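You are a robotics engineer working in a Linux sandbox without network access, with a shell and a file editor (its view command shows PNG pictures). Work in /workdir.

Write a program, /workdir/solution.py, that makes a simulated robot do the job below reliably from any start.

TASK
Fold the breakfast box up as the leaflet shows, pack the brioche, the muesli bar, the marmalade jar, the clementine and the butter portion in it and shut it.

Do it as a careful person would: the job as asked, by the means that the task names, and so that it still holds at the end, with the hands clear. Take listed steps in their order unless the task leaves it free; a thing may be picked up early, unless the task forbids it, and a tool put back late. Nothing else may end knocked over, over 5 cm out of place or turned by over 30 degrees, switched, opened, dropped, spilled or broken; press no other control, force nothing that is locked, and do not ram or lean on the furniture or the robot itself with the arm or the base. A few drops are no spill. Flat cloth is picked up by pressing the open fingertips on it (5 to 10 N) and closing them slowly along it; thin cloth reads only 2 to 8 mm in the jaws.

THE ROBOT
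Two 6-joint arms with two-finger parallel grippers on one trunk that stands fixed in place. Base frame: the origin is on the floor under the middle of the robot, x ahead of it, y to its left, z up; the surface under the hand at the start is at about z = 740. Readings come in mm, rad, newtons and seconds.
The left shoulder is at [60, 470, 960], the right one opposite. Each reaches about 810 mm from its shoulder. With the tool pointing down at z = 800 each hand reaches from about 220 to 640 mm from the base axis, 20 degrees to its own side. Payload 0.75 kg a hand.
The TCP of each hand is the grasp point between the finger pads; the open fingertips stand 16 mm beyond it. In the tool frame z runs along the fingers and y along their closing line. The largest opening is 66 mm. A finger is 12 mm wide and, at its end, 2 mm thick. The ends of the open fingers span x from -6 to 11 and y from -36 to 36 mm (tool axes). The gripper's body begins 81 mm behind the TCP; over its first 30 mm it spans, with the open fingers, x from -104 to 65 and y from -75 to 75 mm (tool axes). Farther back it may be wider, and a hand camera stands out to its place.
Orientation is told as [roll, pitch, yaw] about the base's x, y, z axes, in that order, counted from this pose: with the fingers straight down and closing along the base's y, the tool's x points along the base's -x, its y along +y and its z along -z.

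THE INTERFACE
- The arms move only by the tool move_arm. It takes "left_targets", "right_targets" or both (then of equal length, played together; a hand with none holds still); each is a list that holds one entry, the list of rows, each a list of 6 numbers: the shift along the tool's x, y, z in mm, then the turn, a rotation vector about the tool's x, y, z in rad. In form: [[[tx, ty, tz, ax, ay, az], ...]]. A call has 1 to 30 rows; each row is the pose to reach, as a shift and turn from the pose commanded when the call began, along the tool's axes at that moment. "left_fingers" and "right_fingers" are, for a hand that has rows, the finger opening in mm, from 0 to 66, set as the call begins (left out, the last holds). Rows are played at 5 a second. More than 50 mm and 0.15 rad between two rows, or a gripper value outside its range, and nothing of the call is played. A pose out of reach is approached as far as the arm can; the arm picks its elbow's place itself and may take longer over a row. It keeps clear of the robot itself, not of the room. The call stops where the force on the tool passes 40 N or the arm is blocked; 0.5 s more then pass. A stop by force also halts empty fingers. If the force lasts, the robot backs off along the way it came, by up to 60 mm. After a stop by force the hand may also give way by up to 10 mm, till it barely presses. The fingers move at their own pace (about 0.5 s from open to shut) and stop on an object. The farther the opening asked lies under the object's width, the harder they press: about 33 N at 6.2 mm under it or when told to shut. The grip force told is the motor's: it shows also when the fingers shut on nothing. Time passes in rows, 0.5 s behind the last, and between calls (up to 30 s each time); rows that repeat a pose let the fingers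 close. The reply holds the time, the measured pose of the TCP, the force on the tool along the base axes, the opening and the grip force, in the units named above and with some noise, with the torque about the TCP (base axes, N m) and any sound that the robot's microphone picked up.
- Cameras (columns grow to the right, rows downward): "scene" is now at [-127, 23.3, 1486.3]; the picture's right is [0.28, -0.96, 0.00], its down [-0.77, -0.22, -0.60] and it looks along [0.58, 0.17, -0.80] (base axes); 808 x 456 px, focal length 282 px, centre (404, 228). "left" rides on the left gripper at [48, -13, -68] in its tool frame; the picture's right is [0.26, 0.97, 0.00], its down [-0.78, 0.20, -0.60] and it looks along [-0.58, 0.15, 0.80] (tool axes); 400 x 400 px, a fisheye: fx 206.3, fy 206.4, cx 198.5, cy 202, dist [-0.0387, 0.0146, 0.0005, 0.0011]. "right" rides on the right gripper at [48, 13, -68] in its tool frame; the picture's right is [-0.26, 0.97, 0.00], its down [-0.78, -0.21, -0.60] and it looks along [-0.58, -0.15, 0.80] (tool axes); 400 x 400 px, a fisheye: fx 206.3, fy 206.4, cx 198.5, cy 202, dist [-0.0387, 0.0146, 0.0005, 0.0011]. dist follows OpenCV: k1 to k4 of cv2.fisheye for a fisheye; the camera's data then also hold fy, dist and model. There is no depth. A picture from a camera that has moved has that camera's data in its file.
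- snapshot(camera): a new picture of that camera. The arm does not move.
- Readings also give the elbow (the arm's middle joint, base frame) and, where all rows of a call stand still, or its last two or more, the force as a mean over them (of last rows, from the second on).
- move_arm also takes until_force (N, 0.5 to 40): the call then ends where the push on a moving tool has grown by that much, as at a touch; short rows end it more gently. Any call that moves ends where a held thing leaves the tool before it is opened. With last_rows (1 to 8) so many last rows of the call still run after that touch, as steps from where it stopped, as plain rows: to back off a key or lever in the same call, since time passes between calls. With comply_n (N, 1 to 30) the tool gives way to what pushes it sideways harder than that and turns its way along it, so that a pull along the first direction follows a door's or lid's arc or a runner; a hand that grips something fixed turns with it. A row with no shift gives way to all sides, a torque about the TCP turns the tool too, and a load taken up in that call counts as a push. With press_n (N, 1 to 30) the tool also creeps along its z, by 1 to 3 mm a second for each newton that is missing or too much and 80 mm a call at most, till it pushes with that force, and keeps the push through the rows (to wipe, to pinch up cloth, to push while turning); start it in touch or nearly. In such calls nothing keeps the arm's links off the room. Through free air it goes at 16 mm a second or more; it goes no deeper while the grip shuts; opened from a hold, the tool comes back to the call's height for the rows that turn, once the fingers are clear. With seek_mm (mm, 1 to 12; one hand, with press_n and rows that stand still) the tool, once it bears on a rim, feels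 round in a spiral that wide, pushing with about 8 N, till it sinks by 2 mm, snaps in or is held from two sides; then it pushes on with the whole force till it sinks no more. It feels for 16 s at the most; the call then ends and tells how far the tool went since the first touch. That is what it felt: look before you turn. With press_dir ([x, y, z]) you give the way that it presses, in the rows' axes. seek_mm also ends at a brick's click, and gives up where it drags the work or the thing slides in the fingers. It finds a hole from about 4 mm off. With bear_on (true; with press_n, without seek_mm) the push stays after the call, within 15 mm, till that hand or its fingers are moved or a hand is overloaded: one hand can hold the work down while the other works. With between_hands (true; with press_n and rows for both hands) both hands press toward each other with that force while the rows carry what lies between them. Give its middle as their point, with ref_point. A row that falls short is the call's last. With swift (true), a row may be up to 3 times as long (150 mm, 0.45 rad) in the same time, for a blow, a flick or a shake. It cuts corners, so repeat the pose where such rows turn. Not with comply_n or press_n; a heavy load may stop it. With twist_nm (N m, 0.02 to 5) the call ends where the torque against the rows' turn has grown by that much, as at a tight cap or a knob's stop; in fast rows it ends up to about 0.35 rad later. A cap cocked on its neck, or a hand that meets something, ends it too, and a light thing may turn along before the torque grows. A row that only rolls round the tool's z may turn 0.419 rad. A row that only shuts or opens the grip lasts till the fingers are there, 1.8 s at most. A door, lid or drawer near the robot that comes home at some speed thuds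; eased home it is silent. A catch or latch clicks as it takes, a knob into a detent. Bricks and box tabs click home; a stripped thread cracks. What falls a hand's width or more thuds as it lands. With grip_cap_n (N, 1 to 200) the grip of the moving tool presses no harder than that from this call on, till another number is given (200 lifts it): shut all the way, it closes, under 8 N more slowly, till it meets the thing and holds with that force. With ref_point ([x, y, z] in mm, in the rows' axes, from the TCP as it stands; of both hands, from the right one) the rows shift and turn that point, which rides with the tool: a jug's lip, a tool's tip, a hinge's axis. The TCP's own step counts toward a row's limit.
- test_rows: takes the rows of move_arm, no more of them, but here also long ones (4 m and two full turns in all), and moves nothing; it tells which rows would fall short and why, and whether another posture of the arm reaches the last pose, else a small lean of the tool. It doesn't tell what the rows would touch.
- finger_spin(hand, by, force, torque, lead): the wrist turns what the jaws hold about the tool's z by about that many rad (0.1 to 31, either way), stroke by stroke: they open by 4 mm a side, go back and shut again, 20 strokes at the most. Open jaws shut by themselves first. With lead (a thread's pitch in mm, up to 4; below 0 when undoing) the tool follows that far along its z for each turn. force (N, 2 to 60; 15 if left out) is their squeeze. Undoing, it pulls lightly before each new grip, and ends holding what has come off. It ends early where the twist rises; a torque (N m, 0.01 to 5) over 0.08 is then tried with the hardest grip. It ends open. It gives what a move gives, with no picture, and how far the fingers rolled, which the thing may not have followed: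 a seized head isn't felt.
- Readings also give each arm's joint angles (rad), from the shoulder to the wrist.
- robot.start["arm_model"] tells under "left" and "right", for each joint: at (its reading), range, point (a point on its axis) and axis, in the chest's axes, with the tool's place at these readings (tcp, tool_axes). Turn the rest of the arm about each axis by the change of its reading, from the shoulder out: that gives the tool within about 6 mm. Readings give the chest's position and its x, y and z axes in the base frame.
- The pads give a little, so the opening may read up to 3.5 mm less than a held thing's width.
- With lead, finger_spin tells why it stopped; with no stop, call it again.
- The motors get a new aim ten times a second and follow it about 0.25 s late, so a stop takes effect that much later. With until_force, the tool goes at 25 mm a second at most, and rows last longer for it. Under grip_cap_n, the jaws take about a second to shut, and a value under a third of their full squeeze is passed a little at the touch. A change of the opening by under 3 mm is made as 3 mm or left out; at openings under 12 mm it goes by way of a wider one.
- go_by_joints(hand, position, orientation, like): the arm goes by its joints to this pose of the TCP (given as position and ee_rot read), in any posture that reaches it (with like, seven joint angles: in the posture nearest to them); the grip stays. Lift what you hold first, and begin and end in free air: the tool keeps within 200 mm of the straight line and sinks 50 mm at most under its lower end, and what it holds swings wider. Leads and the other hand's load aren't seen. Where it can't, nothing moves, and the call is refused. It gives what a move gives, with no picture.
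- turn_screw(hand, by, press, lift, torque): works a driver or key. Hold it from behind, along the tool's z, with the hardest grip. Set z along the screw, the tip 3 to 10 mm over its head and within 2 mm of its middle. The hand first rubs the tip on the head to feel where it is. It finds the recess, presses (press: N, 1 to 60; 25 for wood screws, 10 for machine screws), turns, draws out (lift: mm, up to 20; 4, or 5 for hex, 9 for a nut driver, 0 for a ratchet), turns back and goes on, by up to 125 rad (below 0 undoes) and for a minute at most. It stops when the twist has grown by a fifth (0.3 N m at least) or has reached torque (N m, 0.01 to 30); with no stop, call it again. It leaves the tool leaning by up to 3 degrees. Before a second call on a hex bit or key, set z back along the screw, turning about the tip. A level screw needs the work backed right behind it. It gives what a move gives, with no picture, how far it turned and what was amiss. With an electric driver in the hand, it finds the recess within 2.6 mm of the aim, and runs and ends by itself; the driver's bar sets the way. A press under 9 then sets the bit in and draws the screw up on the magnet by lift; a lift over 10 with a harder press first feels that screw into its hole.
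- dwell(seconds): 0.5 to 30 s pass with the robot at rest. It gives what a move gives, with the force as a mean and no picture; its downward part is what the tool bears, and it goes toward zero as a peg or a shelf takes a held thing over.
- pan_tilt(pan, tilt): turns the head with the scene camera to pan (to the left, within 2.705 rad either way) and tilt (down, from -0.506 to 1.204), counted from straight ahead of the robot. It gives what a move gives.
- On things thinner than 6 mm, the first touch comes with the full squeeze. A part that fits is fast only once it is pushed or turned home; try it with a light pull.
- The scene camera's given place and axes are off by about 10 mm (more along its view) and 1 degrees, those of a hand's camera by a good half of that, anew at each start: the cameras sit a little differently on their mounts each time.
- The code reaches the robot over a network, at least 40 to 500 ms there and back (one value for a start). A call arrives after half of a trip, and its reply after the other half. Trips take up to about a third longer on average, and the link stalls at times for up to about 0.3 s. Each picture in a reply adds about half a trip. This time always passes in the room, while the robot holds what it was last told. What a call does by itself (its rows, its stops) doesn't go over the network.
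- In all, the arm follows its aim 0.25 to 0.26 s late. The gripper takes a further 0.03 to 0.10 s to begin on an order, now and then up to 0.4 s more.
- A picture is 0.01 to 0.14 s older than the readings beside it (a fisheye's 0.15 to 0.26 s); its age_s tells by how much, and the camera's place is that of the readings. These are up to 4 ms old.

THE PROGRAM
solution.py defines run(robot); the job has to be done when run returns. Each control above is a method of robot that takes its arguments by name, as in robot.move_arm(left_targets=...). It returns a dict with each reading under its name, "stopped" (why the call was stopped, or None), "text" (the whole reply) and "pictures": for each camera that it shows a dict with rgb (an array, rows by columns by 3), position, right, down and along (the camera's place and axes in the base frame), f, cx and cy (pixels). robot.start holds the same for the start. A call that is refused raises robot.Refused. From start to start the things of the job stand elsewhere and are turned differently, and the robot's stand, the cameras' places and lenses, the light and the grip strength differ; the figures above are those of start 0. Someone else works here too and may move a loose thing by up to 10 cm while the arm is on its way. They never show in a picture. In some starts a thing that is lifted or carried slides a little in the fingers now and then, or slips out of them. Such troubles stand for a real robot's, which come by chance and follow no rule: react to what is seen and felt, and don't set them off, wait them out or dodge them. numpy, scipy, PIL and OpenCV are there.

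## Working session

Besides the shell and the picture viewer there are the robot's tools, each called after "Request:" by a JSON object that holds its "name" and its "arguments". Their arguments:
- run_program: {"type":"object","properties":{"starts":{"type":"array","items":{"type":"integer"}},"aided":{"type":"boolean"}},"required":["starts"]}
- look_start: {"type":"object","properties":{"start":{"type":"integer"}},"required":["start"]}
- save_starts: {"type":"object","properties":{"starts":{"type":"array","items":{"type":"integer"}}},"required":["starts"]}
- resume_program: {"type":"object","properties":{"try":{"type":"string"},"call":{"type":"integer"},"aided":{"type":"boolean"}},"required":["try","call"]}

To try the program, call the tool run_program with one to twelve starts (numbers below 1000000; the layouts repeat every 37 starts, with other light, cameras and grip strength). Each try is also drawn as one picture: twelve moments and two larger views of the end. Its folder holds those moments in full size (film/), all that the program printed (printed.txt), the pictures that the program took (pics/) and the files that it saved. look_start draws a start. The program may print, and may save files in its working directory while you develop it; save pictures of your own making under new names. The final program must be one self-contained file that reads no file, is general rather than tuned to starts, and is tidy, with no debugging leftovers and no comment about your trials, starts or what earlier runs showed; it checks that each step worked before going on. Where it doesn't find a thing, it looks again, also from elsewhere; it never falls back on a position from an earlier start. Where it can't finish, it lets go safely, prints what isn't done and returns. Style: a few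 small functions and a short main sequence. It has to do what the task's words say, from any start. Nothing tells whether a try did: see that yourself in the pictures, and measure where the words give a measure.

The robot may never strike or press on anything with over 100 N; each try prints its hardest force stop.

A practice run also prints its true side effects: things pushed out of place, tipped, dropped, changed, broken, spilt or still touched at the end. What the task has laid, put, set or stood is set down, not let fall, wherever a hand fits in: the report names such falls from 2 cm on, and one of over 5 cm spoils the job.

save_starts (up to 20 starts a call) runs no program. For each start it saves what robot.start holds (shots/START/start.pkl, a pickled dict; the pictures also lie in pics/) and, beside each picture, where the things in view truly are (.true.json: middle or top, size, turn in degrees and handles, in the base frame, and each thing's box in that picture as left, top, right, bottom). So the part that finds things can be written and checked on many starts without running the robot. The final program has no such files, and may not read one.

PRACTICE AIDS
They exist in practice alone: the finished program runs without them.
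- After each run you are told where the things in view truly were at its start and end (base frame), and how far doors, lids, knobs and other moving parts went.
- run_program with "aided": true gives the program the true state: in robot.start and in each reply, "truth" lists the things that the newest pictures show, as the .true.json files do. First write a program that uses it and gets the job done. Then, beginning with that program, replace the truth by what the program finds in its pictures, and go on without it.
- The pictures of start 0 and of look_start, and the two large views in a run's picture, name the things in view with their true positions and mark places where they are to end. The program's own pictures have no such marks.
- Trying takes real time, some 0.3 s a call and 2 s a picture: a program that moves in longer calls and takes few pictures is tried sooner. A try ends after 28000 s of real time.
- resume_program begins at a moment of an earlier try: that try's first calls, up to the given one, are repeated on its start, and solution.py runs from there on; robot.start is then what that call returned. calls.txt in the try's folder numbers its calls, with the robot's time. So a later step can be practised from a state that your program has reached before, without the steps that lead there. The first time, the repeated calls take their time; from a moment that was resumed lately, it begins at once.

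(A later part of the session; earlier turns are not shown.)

```bash
cd /workdir && cat dev/p1_arm.py dev/p2_box.py
```

```text
import re
from functools import lru_cache

import cv2
import numpy as np
from scipy.optimize import least_squares
from scipy.spatial import ConvexHull
from scipy.spatial.transform import Rotation

# ---------------------------------------------------------------- geometry (mm, rad)

UP = np.array([0.0, 0.0, 1.0])
DEG = np.pi / 180


class Trouble(Exception):
    """A step that cannot be completed."""


def unit(v):
    v = np.asarray(v, float)
    return v / (np.linalg.norm(v, axis=-1, keepdims=True) + 1e-12)


def rx(a):
    c, s = np.cos(a), np.sin(a)
    return np.array([[1, 0, 0], [0, c, -s], [0, s, c]])


def ry(a):
    c, s = np.cos(a), np.sin(a)
    return np.array([[c, 0, s], [0, 1, 0], [-s, 0, c]])


def rz(a):
    c, s = np.cos(a), np.sin(a)
    return np.array([[c, -s, 0], [s, c, 0], [0, 0, 1]])


def pose(p=(0, 0, 0), R=np.eye(3)):
    T = np.eye(4)
    T[:3, :3], T[:3, 3] = R, p
    return T


def inv(T):
    return pose(-T[:3, :3].T @ T[:3, 3], T[:3, :3].T)


def apply(T, points):
    return np.asarray(points, float) @ T[:3, :3].T + T[:3, 3]


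def turn(point, axis, angle):
    """The rigid motion that turns about a line."""
    R = cv2.Rodrigues(unit(axis) * angle)[0]
    return pose(point - R @ point, R)


def nudge(d):
    """A small rigid motion: a shift, and a turn given as mm at 200 mm."""
    return pose(d[:3], cv2.Rodrigues(np.asarray(d[3:6], float) / 200)[0])


def rotvec(R):
    return Rotation.from_matrix(R).as_rotvec()


def blend(A, B, t):
    R = A[:3, :3] @ cv2.Rodrigues(rotvec(A[:3, :3].T @ B[:3, :3]) * t)[0]
    return pose(A[:3, 3] + (B[:3, 3] - A[:3, 3]) * t, R)


def separation(A, B):
    """The distance and the angle between two poses."""
    return np.linalg.norm([B[:3, 3] - A[:3, 3], rotvec(A[:3, :3].T @ B[:3, :3])], axis=1)


def raised(T, dz):
    return pose((0, 0, dz)) @ T


# ---------------------------------------------------------------- arms

DOWN = np.diag([-1.0, 1.0, -1.0])
TIP = pose((4, 0, 16))                  # all hand poses are of the point between the fingertips
FLIPS = np.eye(4), np.diag([-1.0, -1.0, 1.0, 1.0])      # a hand works the same either way round
UPPER_ARM, FOREARM, WRIST, CRANK = 305.9, 300.0, 199.8, 0.196
Q_LOW = np.array([-3.05, -1.81, 0.30, -3.05, 0.12, -3.05])
Q_HIGH = np.array([3.05, 1.2217, 3.10, 3.05, 2.199, 3.05])
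STIFFNESS = np.array([64.0, 265.0, 227.0, 70.0, 30.0, 10.0])     # of the joints, N m/rad


def drawn_up(q):
    return np.array([q[0], 0.04, 1.44, 0.0, 1.66, q[5]])


def backed(T, distance):
    return T @ pose((0, 0, -distance))


class Arm:
    """One arm: its kinematics, its calibration and what it was last told."""

    def __init__(self, name, start):
        self.name, self.side = name, 1 if name == "right" else -1
        self.shoulder = np.array([60.0, -470.0 * self.side, 960.0])
        self.offsets, self.mount = np.zeros(6), MOUNTS[name]
        self.read(start)
        self.resync()

    def read(self, reply):
        R = Rotation.from_euler("xyz", reply[self.name + "_ee_rot"]).as_matrix() @ DOWN
        self.reading = pose(reply[self.name + "_position"], R)
        self.q = self.joints(self.reading)
        self.opening = reply[self.name + "_opening"]
        self.force = np.array(reply[self.name + "_contact_force"])

    def resync(self):
        """Takes the measured pose as the commanded one, as the robot does after a stop."""
        self.told, self.goal, self.checks = self.reading, self.q, 0
        self.heading, self.strain = np.zeros(6), np.zeros(6)

    def observe(self):
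        """Corrects the record of the commanded pose by where the arm came to rest in free air."""
        self.checks += 1
        self.told = blend(self.told, self.forward(self.q + self.lead(self.goal)), max(0.15, 1 / (self.checks + 0.2)))

    def forward(self, q):
        waist = rz(self.side * q[0])
        fore = waist @ ry(q[1] + q[2])
        R = fore @ rz(self.side * q[3]) @ ry(q[4]) @ rz(self.side * q[5])
        elbow = self.shoulder + (waist @ ry(q[1] + CRANK))[:, 2] * UPPER_ARM
        return pose(elbow + fore[:, 2] * FOREARM + R[:, 2] * WRIST, R)

    def joints(self, T):
        """The joint angles for a pose of the TCP, or for a stack of poses."""
        w = T[..., :3, 3] - T[..., :3, 2] * WRIST - self.shoulder
        waist = np.arctan2(w[..., 1], w[..., 0])
        bend = np.arccos(np.clip(((w * w).sum(-1) - UPPER_ARM ** 2 - FOREARM ** 2) / (2 * UPPER_ARM * FOREARM), -1, 1))
        lift = np.arctan2(np.hypot(w[..., 0], w[..., 1]), w[..., 2])
        lift -= np.arctan2(FOREARM * np.sin(bend), UPPER_ARM + FOREARM * np.cos(bend))
        level = (T[..., 0, :3] + 1j * T[..., 1, :3]) * np.exp(-1j * waist)[..., None]
        steep = (T[..., 2, :3] + 1j * level.real) * np.exp(-1j * (lift + bend))[..., None]
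        return np.stack([self.side * waist, lift - CRANK, bend + CRANK,
                         self.side * np.arctan2(level.imag[..., 2], steep.imag[..., 2]),
                         np.arccos(np.clip(steep.real[..., 2], -1, 1)),
                         self.side * np.arctan2(steep.real[..., 1], -steep.real[..., 0])], -1)

    def tip_at(self, q):
        return self.forward(q + self.offsets) @ TIP

    def joints_for(self, tip):
        return self.joints(tip @ inv(TIP)) - self.offsets

    @property
    def tip(self):
        return self.tip_at(self.q)

    @property
    def aim(self):
        return self.tip_at(self.goal)

    def lead(self, q):
        """How far the joints trail their aim through friction and weight, on their present heading."""
        elbow = UPPER_ARM * np.sin(q[1] + CRANK)
        hand = np.linalg.norm((apply(self.forward(q), (0, 0, -WRIST / 2)) - self.shoulder)[:2])
        load = (elbow + hand) / 1000 - 0.7
        friction = np.array([1.8, 14 + 14.4 * load, 6.6, 3.4, 3.2, 3.0])
        sag = np.array([0, -7.2 - 21.8 * load, 9.5 - 0.047 * (hand - elbow), 0, 0, 0])
        return (friction * self.heading + sag) / 1000

    def strain_for(self, q, force):
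        """How far the soft joints must be aimed beyond q for the fingertips to exert this force."""
        here = self.tip_at(q)[:3, 3]
        return np.array([(self.tip_at(q + d)[:3, 3] - here) @ force for d in np.eye(6) / 1000]) / STIFFNESS

    def legs(self, path, step):
        """For each leg of a path of poses or (pose, force) pairs: the rows that it needs, its poses, its strains."""
        last, strain = self.aim, self.strain
        for point in path:
            T, force = point if isinstance(point, tuple) else (point, np.zeros(3))
            more = self.strain_for(self.joints_for(T), force) - strain
            span = max(*separation(last, T) / (step, min(0.1, step / 80)), np.abs(more).max() / 0.04)
            yield max(1, int(np.ceil(span))), last, T, strain, more
            last, strain = T, strain + more

    def leg_steps(self, n, start, end, strain, more):
        return [(self.joints_for(blend(start, end, t)), strain + more * t) for t in np.arange(1, n + 1) / n]

    def steps(self, path, step):
        return [s for leg in self.legs(path, step) for s in self.leg_steps(*leg)]

    def swing(self, postures):
        """Steps that turn all joints evenly from the present aim through these joint angles."""
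        out = []
        for start, end in zip([self.goal, *postures], postures):
            poses = [self.forward(q) for q in np.linspace(start, end, 21)]
            pace = np.max([separation(A, B) / (34, 0.115) for A, B in zip(poses, poses[1:])])
            out += [(q, np.zeros(6)) for q in np.linspace(start, end, 2 + int(20 * pace))[1:]]
        return out

    def rejoining(self, steps):
        """These steps, after a stop has put the arm off them."""
        return [tuple(s) for s in np.linspace((self.goal, self.strain), steps[0], 4)[1:-1]] + steps

    def rows(self, steps):
        """Rows of move_arm for these steps, each leading by the joints' friction."""
        base, rows = inv(self.told), []
        for q, strain in steps:
            self.heading = np.clip(self.heading + 500 * (q + strain - self.goal - self.strain), -1, 1)
            self.goal, self.strain, wanted = q, strain, self.forward(q + strain + self.lead(q))
            self.told = blend(self.told, wanted, 1 / max(1, *separation(self.told, wanted) / (48, 0.144)))
            D = base @ self.told
            rows.append([float(x) for x in (*D[:3, 3], *rotvec(D[:3, :3]))])
        return rows


class Body:
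    """The robot: both arms and the cameras."""

    def __init__(self, robot):
        self.robot, self.reply, self.clicked = robot, robot.start, False
        self.arms = self.left, self.right = Arm("left", robot.start), Arm("right", robot.start)

    def take(self, reply):
        self.reply, self.clicked = reply, self.clicked or "click" in reply["text"]
        self.left.read(reply)
        self.right.read(reply)

    def play(self, steps, fingers={}, free=False, holding=False, **options):
        """Plays lists of steps, one for each moving arm. Tells whether they ran to their end."""
        count = max(len(s) for s in steps.values())
        steps = {arm: s + s[-1:] * (count - len(s)) for arm, s in steps.items()}
        while any(steps.values()):
            call = dict(options)
            for arm in steps:
                call[arm.name + "_targets"] = [arm.rows(steps[arm][:30])]
                if fingers.get(arm) is not None:
                    call[arm.name + "_fingers"] = float(fingers[arm])
            self.take(self.robot.move_arm(**call))
            if not self.reply["stopped"] and "out of reach" not in self.reply["text"]:
                steps = {arm: s[30:] for arm, s in steps.items()}
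                continue
            for arm in steps:
                arm.resync()
            slip = re.search(r"row (\d+).*left the tool", self.reply["text"])
            if holding or not slip:
                return False
            steps = {arm: arm.rejoining(s[int(slip[1]) - 1:]) for arm, s in steps.items()}
        if free:
            for arm in steps:
                arm.observe()
        return True

    def move(self, arm, path, step=30, fingers=None, **options):
        return self.play({arm: arm.steps(path, step)}, {arm: fingers}, **options)

    def together(self, paths, step=30, fingers={}, **options):
        """Moves both arms in step through paths of equal length."""
        steps = {arm: [] for arm in paths}
        for legs in zip(*(arm.legs(path, step) for arm, path in paths.items())):
            for arm, leg in zip(paths, legs):
                steps[arm] += arm.leg_steps(max(other[0] for other in legs), *leg[1:])
        return self.play(steps, fingers, **options)

    def travel(self, arm, T, fingers=None):
        """Takes a hand to a pose by way of a drawn-up posture that clears everything on the table."""
        q = arm.joints_for(T)
        return self.play({arm: arm.swing([drawn_up(arm.goal), drawn_up(q), q])}, {arm: fingers}, True, grip_cap_n=200)

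    def retire(self, arm):
        """Draws an arm up and turns it out of the way."""
        aside = drawn_up(np.r_[0.15, arm.goal[1:]])
        return self.play({arm: arm.swing([drawn_up(arm.goal), aside])}, free=True)

    def grip(self, arm, opening, force=200, rows=3):
        return self.play({arm: [(arm.goal, arm.strain)] * rows}, {arm: opening}, grip_cap_n=force)

    def wait(self, seconds):
        self.take(self.robot.dwell(seconds=seconds))

    def picture(self, camera):
        return self.robot.snapshot(camera=camera)["pictures"][camera]


def reaching(arm, p, tilt):
    """A hand at p that points away from its shoulder by this many degrees and closes level."""
    d = np.asarray(p) - arm.shoulder
    return pose(p, rz(np.arctan2(d[1], d[0])) @ ry(-tilt * DEG) @ DOWN)


# ---------------------------------------------------------------- the box
# Its frame lies on the table under the middle of the floor: y points to the front wall, x to the far side.

TABLE, TABLE_SIZE, CARD = 740.0, (710.0, 1220.0), 3.0


def mirrored(half):
    return half + [(-x, y) for x, y in half[::-1]]


PANELS = {      # name: parent, a point of the crease, the way that the panel runs from it, outline
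    "floor": (None, (0, 0), (1, 0), mirrored([(101.5, -96.6), (101.5, 96.6)])),
    "front": ("floor", (0, 96.6), (0, 1), mirrored([(101.5, 96.6), (101.5, 154.6)])),
    "top": ("front", (0, 154.6), (0, 1), mirrored([(98.7, 154.6), (98.7, 161.5)])),
    "inner": ("top", (0, 161.5), (0, 1), mirrored([(98.7, 161.5), (95.9, 217.7), (73.7, 217.7), (73.7, 220.7),
                                                   (40.5, 220.7), (40.5, 217.7)])),
    "back": ("floor", (0, -96.6), (0, -1), mirrored([(101.5, -154.6), (101.5, -96.6)])),
    "lid": ("back", (0, -154.6), (0, -1), mirrored([(97, -337.6), (97, -154.6)])),
    "flap": ("lid", (0, -337.6), (0, -1), mirrored([(80.5, -387.8), (92.5, -337.6)])),
}
for _side, _x in (("far", 1), ("near", -1)):
    PANELS[_side] = ("floor", (101.5 * _x, 0), (_x, 0),
                     [(x * _x, y) for x, y in ((101.5, -93.2), (159.6, -93.2), (159.6, 93.2), (101.5, 93.2))])
    PANELS[_side + " wing"] = ("lid", (97 * _x, -246), (_x, 0), [(x * _x, y) for x, y in (
        (97, -331.6), (147, -311.7), (147, -216.2), (135, -192.3), (118, -169.7), (97, -159.3))])
    for _end, _y in ((" front ear", 1), (" back ear", -1)):
        PANELS[_side + _end] = (_side, (101.5 * _x, 93.2 * _y), (0, _y), [(x * _x, y * _y) for x, y in (
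            (104, 93.2), (157.7, 93.2), (157.7, 133.2), (147.6, 153.3), (104, 153.3))])
EARS = "far back ear", "near front ear", "near back ear", "far front ear"


@lru_cache(1000)
def folding(name, angle):
    _, point, way, _ = PANELS[name]
    return turn(np.array([*point, CARD / 2]), (way[1], -way[0], 0), angle * DEG)


class Box:
    """Where the box lies and how far each of its creases is bent, in degrees."""

    def __init__(self, frame, angles=None):
        self.frame, self.angles = frame, dict(angles or dict.fromkeys(PANELS, 0.0))

    def placed(self, name):
        """The motion that takes a panel from the drawing of the blank to its place."""
        parent = PANELS[name][0]
        return self.placed(parent) @ folding(name, self.angles[name]) if parent else self.frame

    def frames(self):
        return np.array([self.placed(name) for name in PANELS])

    def folded(self, angles):
        return Box(self.frame, {**self.angles, **angles})

    def outline(self, name, z=CARD / 2):
        return apply(self.placed(name), [(x, y, z) for x, y in PANELS[name][3]])

    def crease(self, name):
        """The frame of a panel's crease: y along it, x the way of the unbent panel, z out of its inner face."""
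        parent, point, way, _ = PANELS[name]
        return self.placed(parent) @ pose((*point, CARD / 2), rz(np.arctan2(way[1], way[0])))


def gripping(x, y, heading):
    """A hand that holds a panel by its faces, in its crease's frame, with the fingers pointing this way (degrees)."""
    return pose((x, y, 0), rz(heading * DEG) @ np.array([[0, 0, 1], [1, 0, 0], [0, 1, 0]]))


def bent(angle):
    return pose(R=ry(-angle * DEG))


def across(p, lean=0.0, tilt=0.0, flip=1):
    """A hand in a crease's frame that closes across the crease, leaning away from it and tilted along it."""
    return pose(p, ry(lean * DEG) @ rx(tilt * DEG) @ rz(-flip * 90 * DEG) @ DOWN)
```

```bash
cd /workdir && cat dev/p5_fold.py
```

```text
# ---------------------------------------------------------------- plans: paths of a hand, given the box

def outward(name):
    """The signs of x and y in the part of the blank where this panel's crease lies."""
    return np.sign(PANELS[name][1])


def turning(box, name, hand, angles):
    return np.array([box.crease(name) @ bent(a) @ hand for a in angles])


def joined(*plans):
    return lambda box: np.concatenate([plan(box) for plan in plans])


def plan_slide(box):
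    return np.array([box.frame @ pose((0, -70, CARD), DOWN)])


def plan_lift_ear(ear):
    """One fingertip stands at the ear's crease, the other takes its end by the edge, and the hand rolls."""
    x, y = outward(ear)
    return lambda box: turning(box, ear, across((28, -25 * x * y, 0.5), 3), range(0, 53, 4))


def plan_lever(ear):
    """The lifted ear, taken across its width, is the lever that gets its side off the table."""
    x, y = outward(ear)
    return lambda box: turning(box, PANELS[ear][0], across((29.4, 123 * x * y, 5.5)), range(0, 57, 4))


def plan_roll_side(side):
    """One fingertip stands in the crease, the other finger lies against the side's edge, and the hand rolls."""
    return lambda box: turning(box, side, across((29 * np.cos(box.angles[side] * DEG) - 1, 0, 2.5)), range(0, 51, 5))


def plan_fold(name, hand, start, end):
    return lambda box: turning(box, name, hand, np.linspace(box.angles[name] if start is None else start, end, 25))


def plan_hold(name, hand):
    return lambda box: turning(box, name, hand, [box.angles[name]])


def plan_side(side):
    """The box is lifted on the way, so that a bent ear can pass the panel under it."""
    lifts = [pose(UP * z) for z in np.interp(np.linspace(88, 136, 25), (92, 120, 129, 136), (0, 10, 10, 0))]
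    return lambda box: lifts @ plan_fold(side, gripping(36, 0, 180), 88, 136)(box)


def plan_ear(ear):
    x, y = outward(ear)
    return plan_fold(ear, gripping(34, -40 * x * y, 90 * x * y), None, 150)


# ---------------------------------------------------------------- handling the box

def arrive(job, arm, plan, opening, back=60, flip=None, look=True):
    """Brings a hand before the start of a plan, looks at the box from there and gives the path as it then is."""
    if flip is None:
        flip = FLIPS[np.argmax(job.room.eases(arm, plan(job.box)))]
    job.body.travel(arm, backed(plan(job.box)[0] @ flip, back), opening)
    if look:
        job.look(arm)
    return plan(job.box) @ flip


def take_panel(job, arm, plan, flip=None):
    """Grips a panel by its faces at the start of a plan and gives the path."""
    for _ in range(3):
        path = arrive(job, arm, plan, 32, flip=flip)
        job.body.move(arm, [backed(path[0], 30), path[0]], 12)
        job.body.grip(arm, 0, rows=1)
        if 1.0 < arm.opening < 14:
            return path
        let_go(job, arm)
    raise Trouble("the fingers find no card")


def let_go(job, arm, opening=26, back=60):
    job.body.move(arm, [arm.aim, arm.aim, backed(arm.aim, back)], 15, opening, grip_cap_n=200)


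def place_box(job, tasks, handles, turns=range(-42, 29, 7)):
    """Moves the box, by the best of these handles, to where the arms can do these tasks."""
    body, room, arm = job.body, job.room, job.body.right
    for _ in range(3):
        eases = [room.ease(arm, plan(job.box)) for plan in handles]
        plans = [plan for plan, ease in zip(handles, eases) if ease >= min(0.2, max(eases))]
        goal = room.best_frame(job.box, tasks + [(arm, *plans)], turns)
        if np.allclose(goal, job.box.frame):
            return
        way = np.array([blend(job.box.frame, goal, t) for t in np.linspace(0, 1, 12)]) @ inv(job.box.frame)
        eases = [room.eases(arm, way @ plan(job.box)[0]) for plan in plans]
        best = np.argmax([min(e.max(), 1) for e in eases])
        hand = handles[plans[best]](job, arm, plans[best], FLIPS[np.argmax(eases[best])])[0]
        lift, force = (0, -8 * UP) if plans[best] is plan_slide else (2, 0 * UP)
        body.move(arm, [(raised(blend(job.box.frame, goal, t) @ inv(job.box.frame) @ hand, lift), force)
                        for t in np.linspace(0, 1, 6)], 10)
        job.box.frame = goal
        let_go(job, arm, min(66, arm.opening + 22))
        job.look(arm)


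def press_blank(job, arm, plan, flip):
    path = arrive(job, arm, plan, 50, flip=flip)
    job.body.move(arm, [backed(path[0], 15), path[0]], 10)
    return path


def lift_ear(job, ear):
    body, arm, press = job.body, job.body.right, -13 * UP
    for _ in range(6):
        path = arrive(job, arm, plan_lift_ear(ear), 66)
        crease = job.box.crease(ear)
        landing = pose(crease[:3, 0] * 3) @ path[0]
        body.move(arm, [raised(landing, 10)], free=True)
        body.move(arm, [landing, (landing, -4 * UP)], 4)
        path = raised(path, np.clip(arm.tip[2, 3] - landing[2, 3], -3, 4))
        rocking = [pose(-crease[:3, 0]) @ turn(path[0, :3, 3], crease[:3, 1], -a * DEG) @ path[0] for a in np.linspace(0.5, 3, 9)]
        body.move(arm, [(rocking[0], press)], 4)
        body.move(arm, [(T, press) for T in rocking], 4, 30, grip_cap_n=5); rp(body, 'pinch', arm)
        smooth = body.move(arm, [(raised(T, i / 6), press * min(1, 1.6 - i / 10)) for i, T in enumerate(path[1:])], 4); rp(body, 'roll', arm)
        job.box.angles[ear] = 24 if arm.opening > 40 else 3
        body.wait(2)
        body.move(arm, [raised(arm.aim, z) for z in (4, 6, 8)] + [raised(path[-5], 60)], 15, 66, grip_cap_n=200)
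        job.look(arm, {ear: (0, 45)})
        if job.box.angles[ear] > 16:
            return
        press = press - UP * (2 if smooth else -3)
    raise Trouble(f"the {ear} doesn't come off the table")


def take_ear(job, arm, plan, flip=None):
    """Grips a lifted ear across its width at the start of a plan and gives the path."""
    for _ in range(3):
        path = arrive(job, arm, plan, 66, 70, flip)
        job.body.move(arm, [backed(path[0], 45), path[0]], 10)
        job.body.grip(arm, 30, 14, rows=4)
        if arm.opening > 36:
            return path
        let_go(job, arm, 66)
    raise Trouble("the fingers find no ear")


def lever_side(job, ear):
    body, arm, side = job.body, job.body.right, PANELS[ear][0]
    for _ in range(4):
        if job.box.angles[ear] <= 16:
            lift_ear(job, ear)
        place_box(job, [(arm, plan_roll_side(side)), (arm, plan_side(side))], {plan_lever(ear): take_ear})
        path = take_ear(job, arm, plan_lever(ear))
        body.move(arm, [(T, -3 * UP) for T in path], 6)
        body.wait(3)
        job.box.angles[side] = 27
        away = raised(backed(path[-1], 3), 2)
        body.move(arm, [away] * 4 + [backed(away, 45), backed(path[4], 80)], 12, 66, grip_cap_n=200)
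        job.look(arm, {side: (0, 45), ear: (-10, 45)})
        if job.box.angles[side] > 14:
            return
    raise Trouble(f"the {side} side doesn't come off the table")


def flatten_ear(job, ear):
    """Pushes the lever back in line with its side, where it won't jam."""
    body, arm, (x, y) = job.body, job.body.right, outward(ear)
    R = (job.box.crease(PANELS[ear][0]) @ across((0, 0, 0), -15))[:3, :3]
    path = arrive(job, arm, lambda box: np.array([pose(apply(box.crease(ear) @ bent(a), (45, -22 * x * y, 1.5)), R)
                                                  for a in (45, 20, -8)]), 0, 20, look=False)
    body.move(arm, list(path), 6); rp(body, 'poke', arm)
    body.wait(2)
    body.move(arm, [path[0], backed(path[0], 40)])
    job.box.angles[ear] = 6


def roll_side(job, side):
    body, arm = job.body, job.body.right
    for _ in range(6):
        angle, span = job.box.angles[side], 58 * np.cos(job.box.angles[side] * DEG)
        if angle > 46:
            return
        path = arrive(job, arm, plan_roll_side(side), min(66, span + 16), 75)
        body.move(arm, [backed(path[0], 15), (path[0], -3 * UP)], 8)
        body.grip(arm, span - 5, 12)
        body.move(arm, [(T, -6 * UP) for T in path], 5); rp(body, 'rolled', arm)
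        body.wait(3)
        job.box.angles[side] = rest = 0.62 * (angle + 41)
        body.move(arm, list(path[max(1, round((rest - angle) / 5)):][::-1]), 8)
        let_go(job, arm, min(66, span + 16), 75)
        job.look(arm, {side: (10, 70)})
    raise Trouble(f"the {side} side doesn't come up")


def crease_side(job, side):
    """Bends a side far inward and holds it there, so that it springs back to about upright."""
    body, arm = job.body, job.body.right
    for _ in range(3):
        roll_side(job, side)
        path = arrive(job, arm, plan_side(side), 52)
        crease = job.box.crease(side)
        start = pose(apply(crease @ bent(job.box.angles[side]), (36, 0, 0)), path[0, :3, :3])
        body.move(arm, [backed(start, 40), start], 12)
        body.move(arm, [blend(start, path[0], t) for t in np.linspace(0, 1, 7)], 12, 0, grip_cap_n=10)
        body.grip(arm, 0, rows=1); rp(body, 'shut', arm)
        if body.move(arm, list(path), 10):
            low = pose(apply(crease @ bent(149), (40, 0, 5)), path[-1, :3, :3])
            body.move(arm, [(blend(path[-1], low, t), -11 * t * UP) for t in np.linspace(0, 1, 15)], fingers=14); rp(body, 'low', arm)
            body.wait(5)
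        body.move(arm, [path[12], path[0], backed(path[0], 60)], 10, 26)
        job.box.angles.update({side: 86, side + " front ear": -10, side + " back ear": -10})
        job.look(arm, {side: (40, 100), side + " front ear": (-44, 30), side + " back ear": (-44, 30)})
        if job.box.angles[side] > 81:
            return
    raise Trouble(f"the {side} side doesn't stay up")


def side_handles(*sides):
    return {plan_hold(side, gripping(38, 0, 180)): take_panel for side in sides}


def raise_sides(job):
    room, arm = job.room, job.body.right
    plans = {plan_lift_ear(ear): ear for ear in EARS}
    place_box(job, [(arm, *plans)], {plan_slide: press_blank}, place_of(job.box.frame)[2:])
    for turn_of_second in (False, True):
        ear = plans[room.easiest(job.box, arm, *plans)]
        side = PANELS[ear][0]
        lever_side(job, ear); mark(job, 'flatten ' + side)
        flatten_ear(job, ear)
        crease_side(job, side)
        if not turn_of_second:
            other = "far" if side == "near" else "near"
            plans = {joined(plan_lift_ear(ear), plan_lever(ear), plan_roll_side(other), plan_side(other)): ear
                     for ear in EARS if other in ear}
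            place_box(job, [(arm, *plans)], side_handles(side))


def plan_pin(box):
    """The left fingertips come down on the end of the blank."""
    return np.array([box.crease("front") @ across((100, 0, z), 48) @ pose(R=rz(90 * DEG)) for z in (15, 5)])


def crease_panel(job, name, plans, seconds, rest):
    """Overbends a panel and holds it, so that it springs back to about this angle."""
    body, arm = job.body, job.body.right
    for _ in range(3):
        path = take_panel(job, arm, job.room.easiest(job.box, arm, *plans))
        body.move(arm, list(path), 12); rp(body, 'over', arm)
        body.wait(seconds)
        body.move(arm, list(path[round(14 * (1 - max(0, job.box.angles[name]) / rest)):][::-1]), 12)
        job.box.angles[name] = rest
        let_go(job, arm)
        job.look(arm, {name: (-12, 110)})
        if job.box.angles[name] > rest - 8:
            return
    raise Trouble(f"the {name} doesn't stay folded")


def fold_ears(job):
    body, left, right = job.body, job.body.left, job.body.right
    place_box(job, [(left, plan_pin)] + [(right, plan_ear(ear)) for ear in EARS], side_handles("near", "far"))
    body.retire(right)
    pin = arrive(job, left, plan_pin, 50, 40, look=False)
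    body.move(left, [*pin, (pin[1], -7 * UP)], 10)
    for ear in EARS:
        crease_panel(job, ear, [plan_ear(ear)], 4, 87)
    let_go(job, left, 50, 90)
    body.retire(left)
```

```bash
cd /workdir && cat dev/p6_front.py dev/p7_lid.py dev/p3_room.py
```

```text
# ---------------------------------------------------------------- the front wall

def rocked(box, angle):
    """The box with its front lifted, while the end of its lid stays on the table."""
    return Box(box.frame @ turn(np.array([0, -388, 0]), (1, 0, 0), angle * DEG), box.angles)


def ploughing(box, front, over, opening):
    """The left hand and its force where one fingertip has raised the front wall and bent the inner wall over."""
    tip = (-2, 0, 58) + apply(bent(90 + over / 2), (6.9, 0, 0)) + apply(bent(90 + over), (35, 0, -1.5))
    force = -np.interp(over, (0, 18, 45, 70, 126), (1.5, 3, 2, 0.5, 0)), 0, -np.interp(over, (0, 60, 126), (0, 4, 7))
    lean, crease = np.interp(front + over, (24, 90, 180, 216, 250), (46, 42, 18, 4, -6)), box.crease("front")
    hand = across(apply(bent(front - 90), tip + (0, 50, 0)), lean, -np.interp(lean, (0, 15, 30, 45), (38, 33, 22, 5)))
    return crease @ hand @ pose((0, opening / 2, 0)), (crease @ bent(front - 90))[:3, :3] @ force


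def plan_plough(box):
    return np.array([ploughing(box, min(a, 90), max(0, a - 90), 50 * (a > 80))[0] for a in range(24, 241, 12)])


def plan_steady(box):
    """The right hand rocks the box by its near side, sets it down and holds that side all but upright."""
    return np.array([rocked(box, rock).crease("near") @ bent(lean) @ gripping(38, 65, 195)
                     for rock, lean in ((0, box.angles["near"]), (8, 72), (1, 76), (0, 86))])


def plan_press(box):
    """The right fingertips come down on the ridge of the doubled wall."""
    return np.array([box.crease("front") @ across((-4, -75, z), -3) @ pose(R=rz(90 * DEG)) for z in (80, 63)])


def roll_front(job):
    """Raises the front wall, rolls the inner wall over the ears and pinches both. Gives the left hand's pose."""
    body, left, right = job.body, job.body.left, job.body.right
    steady = take_panel(job, right, plan_steady)
    box, flip = job.box, FLIPS[np.argmax(job.room.eases(left, plan_plough(job.box)))]
    front, over = max(24, box.angles["front"] - 12), max(0, box.angles["top"] + box.angles["inner"] - 25)
    body.move(right, [steady[1 if front < 30 else 3]], 10)
    start = ploughing(box, front, over, 62 * (over > 0))[0] @ flip
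    body.travel(left, backed(start, 50), 62 * (over > 0))
    body.move(left, [start], 10)
    body.move(right, [steady[2 if front < 30 else 3]], 6)
    stages = [([(a, over) for a in np.linspace(front, 82, 10)], 62 * (over > 0))]
    for low, high, opening in ((0, 80, 62), (80, 115, 50), (115, 140, 40), (140, 160, 28)):
        stages.append(([(90, max(a, over)) for a in range(low, high, 4)], opening))
    for angles, opening in stages:
        pushes = [(T @ flip, force) for T, force in (ploughing(box, *a, opening) for a in angles)]
        holds = [(steady[3], -7 * UP - force * (1, 1, 0)) for _, force in pushes]
        body.together({left: pushes, right: holds}, 5, {left: opening}); st(job, opening, left)
    for _ in range(4):
        hold = box.crease("front") @ across((1 - left.opening / 2, 50, 24), 0, -38) @ flip
        body.move(left, [(hold, -5 * UP)] * 8, 5, 0); st(job, 'full', left)
    return hold


def bear_down(body, arm, T, reading):
    """Presses down at a pose ever harder, till the force reads this much."""
    force = 8
    for _ in range(5):
        body.move(arm, [(T, -force * UP)] * 2, 4); rp(body, 'bear %d' % force, arm)
        force += 0.7 * (reading - np.linalg.norm(arm.force))


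def latch_front(job, hold):
    """Presses the ridge down while the left fingers keep the walls together. Tells whether the tabs clicked."""
    body, left, right = job.body, job.body.left, job.body.right
    job.box.angles.update({"front": 90, "top": 90, "inner": 90, "far": 89, "near": 89, "far front ear": 90, "near front ear": 90})
    body.clicked = False
    above, ridge = arrive(job, right, plan_press, 9, 25)
    body.move(right, [above], 5, free=True)
    for _ in range(4):
        body.move(left, [hold] * 6, 5, 0, grip_cap_n=6); st(job, 'soft', left)
        bear_down(body, right, ridge, 34); st(job, 'borne', right)
        body.grip(left, 13, rows=15); st(job, 'o13', left)
        if body.clicked:
            break
    body.move(left, [hold] * 3 + [raised(hold, 70)], 10, 24); st(job, 'out', left)
    bear_down(body, right, ridge, 34)
    body.retire(left); st(job, 'gone', right)
    body.move(right, [ridge, backed(ridge, 80)], 15)
    return body.clicked


def fold_front(job):
    left, right = job.body.left, job.body.right
    for _ in range(3):
        place_box(job, [(left, plan_plough), (right, plan_steady), (right, plan_press)], side_handles("far", "near"))
        hold = roll_front(job)
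        let_go(job, right)
        if 6 < left.opening < 14 and latch_front(job, hold):
            return job.look(right)
        let_go(job, left, 66, 80)
        job.body.retire(left)
        job.box.angles.update(front=52, top=40, inner=70, far=83, near=83)
        job.look(right, {"inner": (-40, 100), "front": (0, 90)})
    raise Trouble("the front wall doesn't latch")


# ---------------------------------------------------------------- the back wall and the lid

def plan_hold_front(y, heading):
    return plan_hold("front", pose((0, 0, 3.5)) @ gripping(30, y, heading))


def plan_tip_back(box):
    """The tray is tipped onto its back wall, which the table keeps flat."""
    crease, hand = box.crease("back"), plan_hold_front(0, 180)(box)[0]
    return np.array([crease @ bent(-a) @ inv(crease) @ hand for a in np.linspace(0, 92, 20)])


def plan_wing(wing, heading=105):
    x = outward(wing)[0]
    return plan_fold(wing, gripping(37, -54 * x, heading * x), None, 172)


def plan_flap(box):
    """The lid is lowered while its flap is bent, so that the hand can follow."""
    stages = np.linspace((box.angles["back"], box.angles["flap"]), (28, 135), 25)
    return np.array([box.folded({"back": back}).crease("flap") @ bent(a) @ gripping(30, 0, 160) for back, a in stages])


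FRONT_HANDLES = {plan_hold_front(0, heading): take_panel for heading in (180, 205)}
FRONT_HOLDS = [plan_hold_front(20, heading) for heading in (205, 218)]


def raise_back(job):
    body, arm = job.body, job.body.right
    tasks = [(arm, lambda box, plan=plan: plan(box.folded({"back": 30})))
             for plan in (plan_wing("far wing"), plan_wing("near wing"), plan_flap)]
    for _ in range(3):
        place_box(job, [(body.left, *FRONT_HOLDS), (arm, plan_tip_back)] + tasks, FRONT_HANDLES)
        if job.box.angles["back"] > 20:
            return
        path = take_panel(job, arm, plan_tip_back)
        body.move(arm, [(T, -UP * max(0, i - 13)) for i, T in enumerate(path)], 20); rp(body, 'tipped', arm)
        body.wait(15)
        body.move(arm, list(path[::-1]), 20)
        job.box.angles["back"] = 30
        let_go(job, arm, 40)
        job.look(arm, {"back": (0, 60)})
    raise Trouble("the back wall doesn't come up")


def fold_lid_edges(job):
    body, left = job.body, job.body.left
    body.retire(body.right)
    hold = take_panel(job, left, job.room.easiest(job.box, left, *FRONT_HOLDS))[0]
    body.move(left, [(hold, -8 * UP)])
    for wing in ("far wing", "near wing"):
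        crease_panel(job, wing, [plan_wing(wing, heading) for heading in (105, 98)], 8, 89)
    crease_panel(job, "flap", [plan_flap], 5, 79)
    let_go(job, left, 40)
    body.retire(left)


def pushing_lid(box, angle):
    """The right hand and its force where it has turned the lid this far from flat."""
    back, reach = min(angle, 90), np.interp(angle, (30, 90, 110, 125, 150), (150, 110, 60, 60, 120))
    p = apply(bent(back), (58, 0, 0)) + apply(bent(angle), (reach, 0, -1.5))
    force = np.interp(angle, (30, 90, 110), (0, 2, 4)) * bent(angle)[:3, 2]
    crease = box.crease("back")
    return crease @ across(p, np.interp(angle, (30, 90, 150), (82, 45, 0))), crease[:3, :3] @ force


def plan_shut(box):
    return np.array([pushing_lid(box, angle)[0] for angle in range(25, 181, 5)])


def plan_tuck(box):
    """The left fingertips stop the tray, rise before the flap, push it in and go down with it."""
    return np.array([box.crease("front") @ across((x, 0, z), 58) @ pose(R=rz(90 * DEG))
                     for x, z in ((4, 45), (30, 55), (30, 118), (-29, 114), (-18, 74))])


def shut_lid(job):
    body, left, right = job.body, job.body.left, job.body.right
    place_box(job, [(right, plan_shut), (left, plan_tuck)], FRONT_HANDLES)
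    body.retire(right)
    tuck = arrive(job, left, plan_tuck, 20)
    body.move(left, tuck[:1], 10)
    flip = FLIPS[np.argmax(job.room.eases(right, plan_shut(job.box)))]
    arrive(job, right, plan_shut, 0, flip=flip, look=False)

    def pushes(*angles):
        return [(T @ flip, force) for T, force in (pushing_lid(job.box, angle) for angle in angles)]
    body.move(right, pushes(*range(25, 154, 4)), 12); rp(body, 'pushed', right)
    body.move(left, tuck[1:4], 8); rp(body, 'tuck', left)
    body.together({left: tuck[4:], right: pushes(167)}, 4); rp(body, 'down', left)
    body.move(left, [backed(tuck[4], 60)], 10)
    home = pushes(180)[0][0]
    body.move(right, pushes(172, 177) + [(home, -8 * UP)] * 8, 4); rp(body, 'home', right)
    body.move(right, [home, raised(home, 80)], 10)
    job.box.angles.update(back=88, lid=92, flap=87)
    body.retire(right)
    job.look(left, {"lid": (20, 96)})
    body.retire(left)


# ---------------------------------------------------------------- room to work in

HAND = np.array([(x, y, z, 1) for xs, w, zs in (((-32, 24), 75, (-86, -112)), ((-108,), 22, (-101, -151)),
                                                ((61,), 28, (-72, -110)), ((-45, 45), 45, (-260,)))
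                 for x in xs for y in (-w, w) for z in zs], float).T
LEAFLET_WIDTH, LEAFLET_HEIGHT, LEAFLET_SLOPE = 420.0, 270.0, 0.45


class Room:
    """What stands round the box: the leaflet, the table with the wall on its right, and the food."""

    def __init__(self, leaflet, table):
        self.leaflet, self.table, self.food = leaflet, table, breakfast()

    @property
    def loose(self):
        return [food for food in self.food if not food.packed]

    def gap(self, points):
        x, y, z = np.moveaxis(apply(inv(self.leaflet), points), -1, 0)
        leaflet = np.maximum(np.maximum(LEAFLET_SLOPE * z - x, np.abs(y) - LEAFLET_WIDTH / 2), z - LEAFLET_HEIGHT)
        return np.minimum(leaflet, apply(inv(self.table), points)[..., 1])

    def eases(self, arm, path, on_card=True):
        """For each way round of the hand: 1 or more if the path is comfortable, under 0 if it can't be done."""
        out, path = [], np.concatenate([backed(path[..., :1, :, :], 60), path], -3)
        inset, _, height = np.moveaxis(apply(inv(self.table), path[..., :3, 3]), -1, 0)
        backing = np.minimum(np.where(height < 4, inset / 15 - 1.3, np.inf), (path[..., 0, 3] - 250) / 25) + 3 * (not on_card)
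        for flip in FLIPS:
            points = np.swapaxes((path @ flip)[..., :3, :] @ HAND, -1, -2)
            platform = np.maximum(points[..., 0] - 190, points[..., 2] - 850)
            gap = np.minimum(np.minimum(self.gap(points) - 5, platform), 20 * (points[..., 2] - TABLE - CARD))
            q = arm.joints_for(path @ flip)
            slack, jump = np.minimum(q - Q_LOW, Q_HIGH - q).min(-1), np.abs(np.diff(q, axis=-2)).max((-1, -2)) > 4
            out.append(np.min([slack / 0.16, gap.min(-1) / 15, backing], (0, -1)) - 3 * jump)
        return np.array(out)

    def ease(self, arm, path):
        return self.eases(arm, path).max(0)

    def easiest(self, box, arm, *plans):
        return max(plans, key=lambda plan: min(self.ease(arm, plan(box)), 1))

    def footing(self, box, frames):
        """Like ease, for the box lying at each of these frames."""
        model = Box(np.eye(4), box.angles)
        rim = np.concatenate([np.linspace(P, np.roll(P, 1, 0), 3, endpoint=False).reshape(-1, 3)
                              for P in map(model.outline, PANELS)])
        points = rim @ np.swapaxes(frames[:, :3, :3], 1, 2) + frames[:, None, :3, 3]
        score = np.minimum((self.gap(points).min(1) - 8) / 15, apply(inv(self.table), points[:, :12])[..., 0].min(1) / 30)
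        return np.minimum(score, 0.6 + nearest(self.loose, points).min(1) / 100)

    def best_frame(self, box, tasks, turns):
        """Where the box should lie for these tasks: each is an arm and the plans that it can choose from."""
        frames = np.array([box.frame] + [pose((x, y, TABLE), rz(a * DEG)) for x in range(320, 521, 15)
                                         for y in range(-340, 61, 20) for a in turns])
        score = np.minimum(self.footing(box, frames), 1)
        for arm, *plans in tasks:
            alive = score > min(score.max() - 0.5, 0)
            eases = [self.ease(arm, frames[alive, None] @ plan(Box(np.eye(4), box.angles))) for plan in plans]
            score[alive] = np.minimum(score[alive], np.max(eases, 0))
        way = np.linalg.norm((frames - box.frame)[:, :2] * (200, 0, 0, 1), axis=(1, 2))
        return frames[np.argmax(score - way / 1500 - 0.2 * (way > 0))]
```

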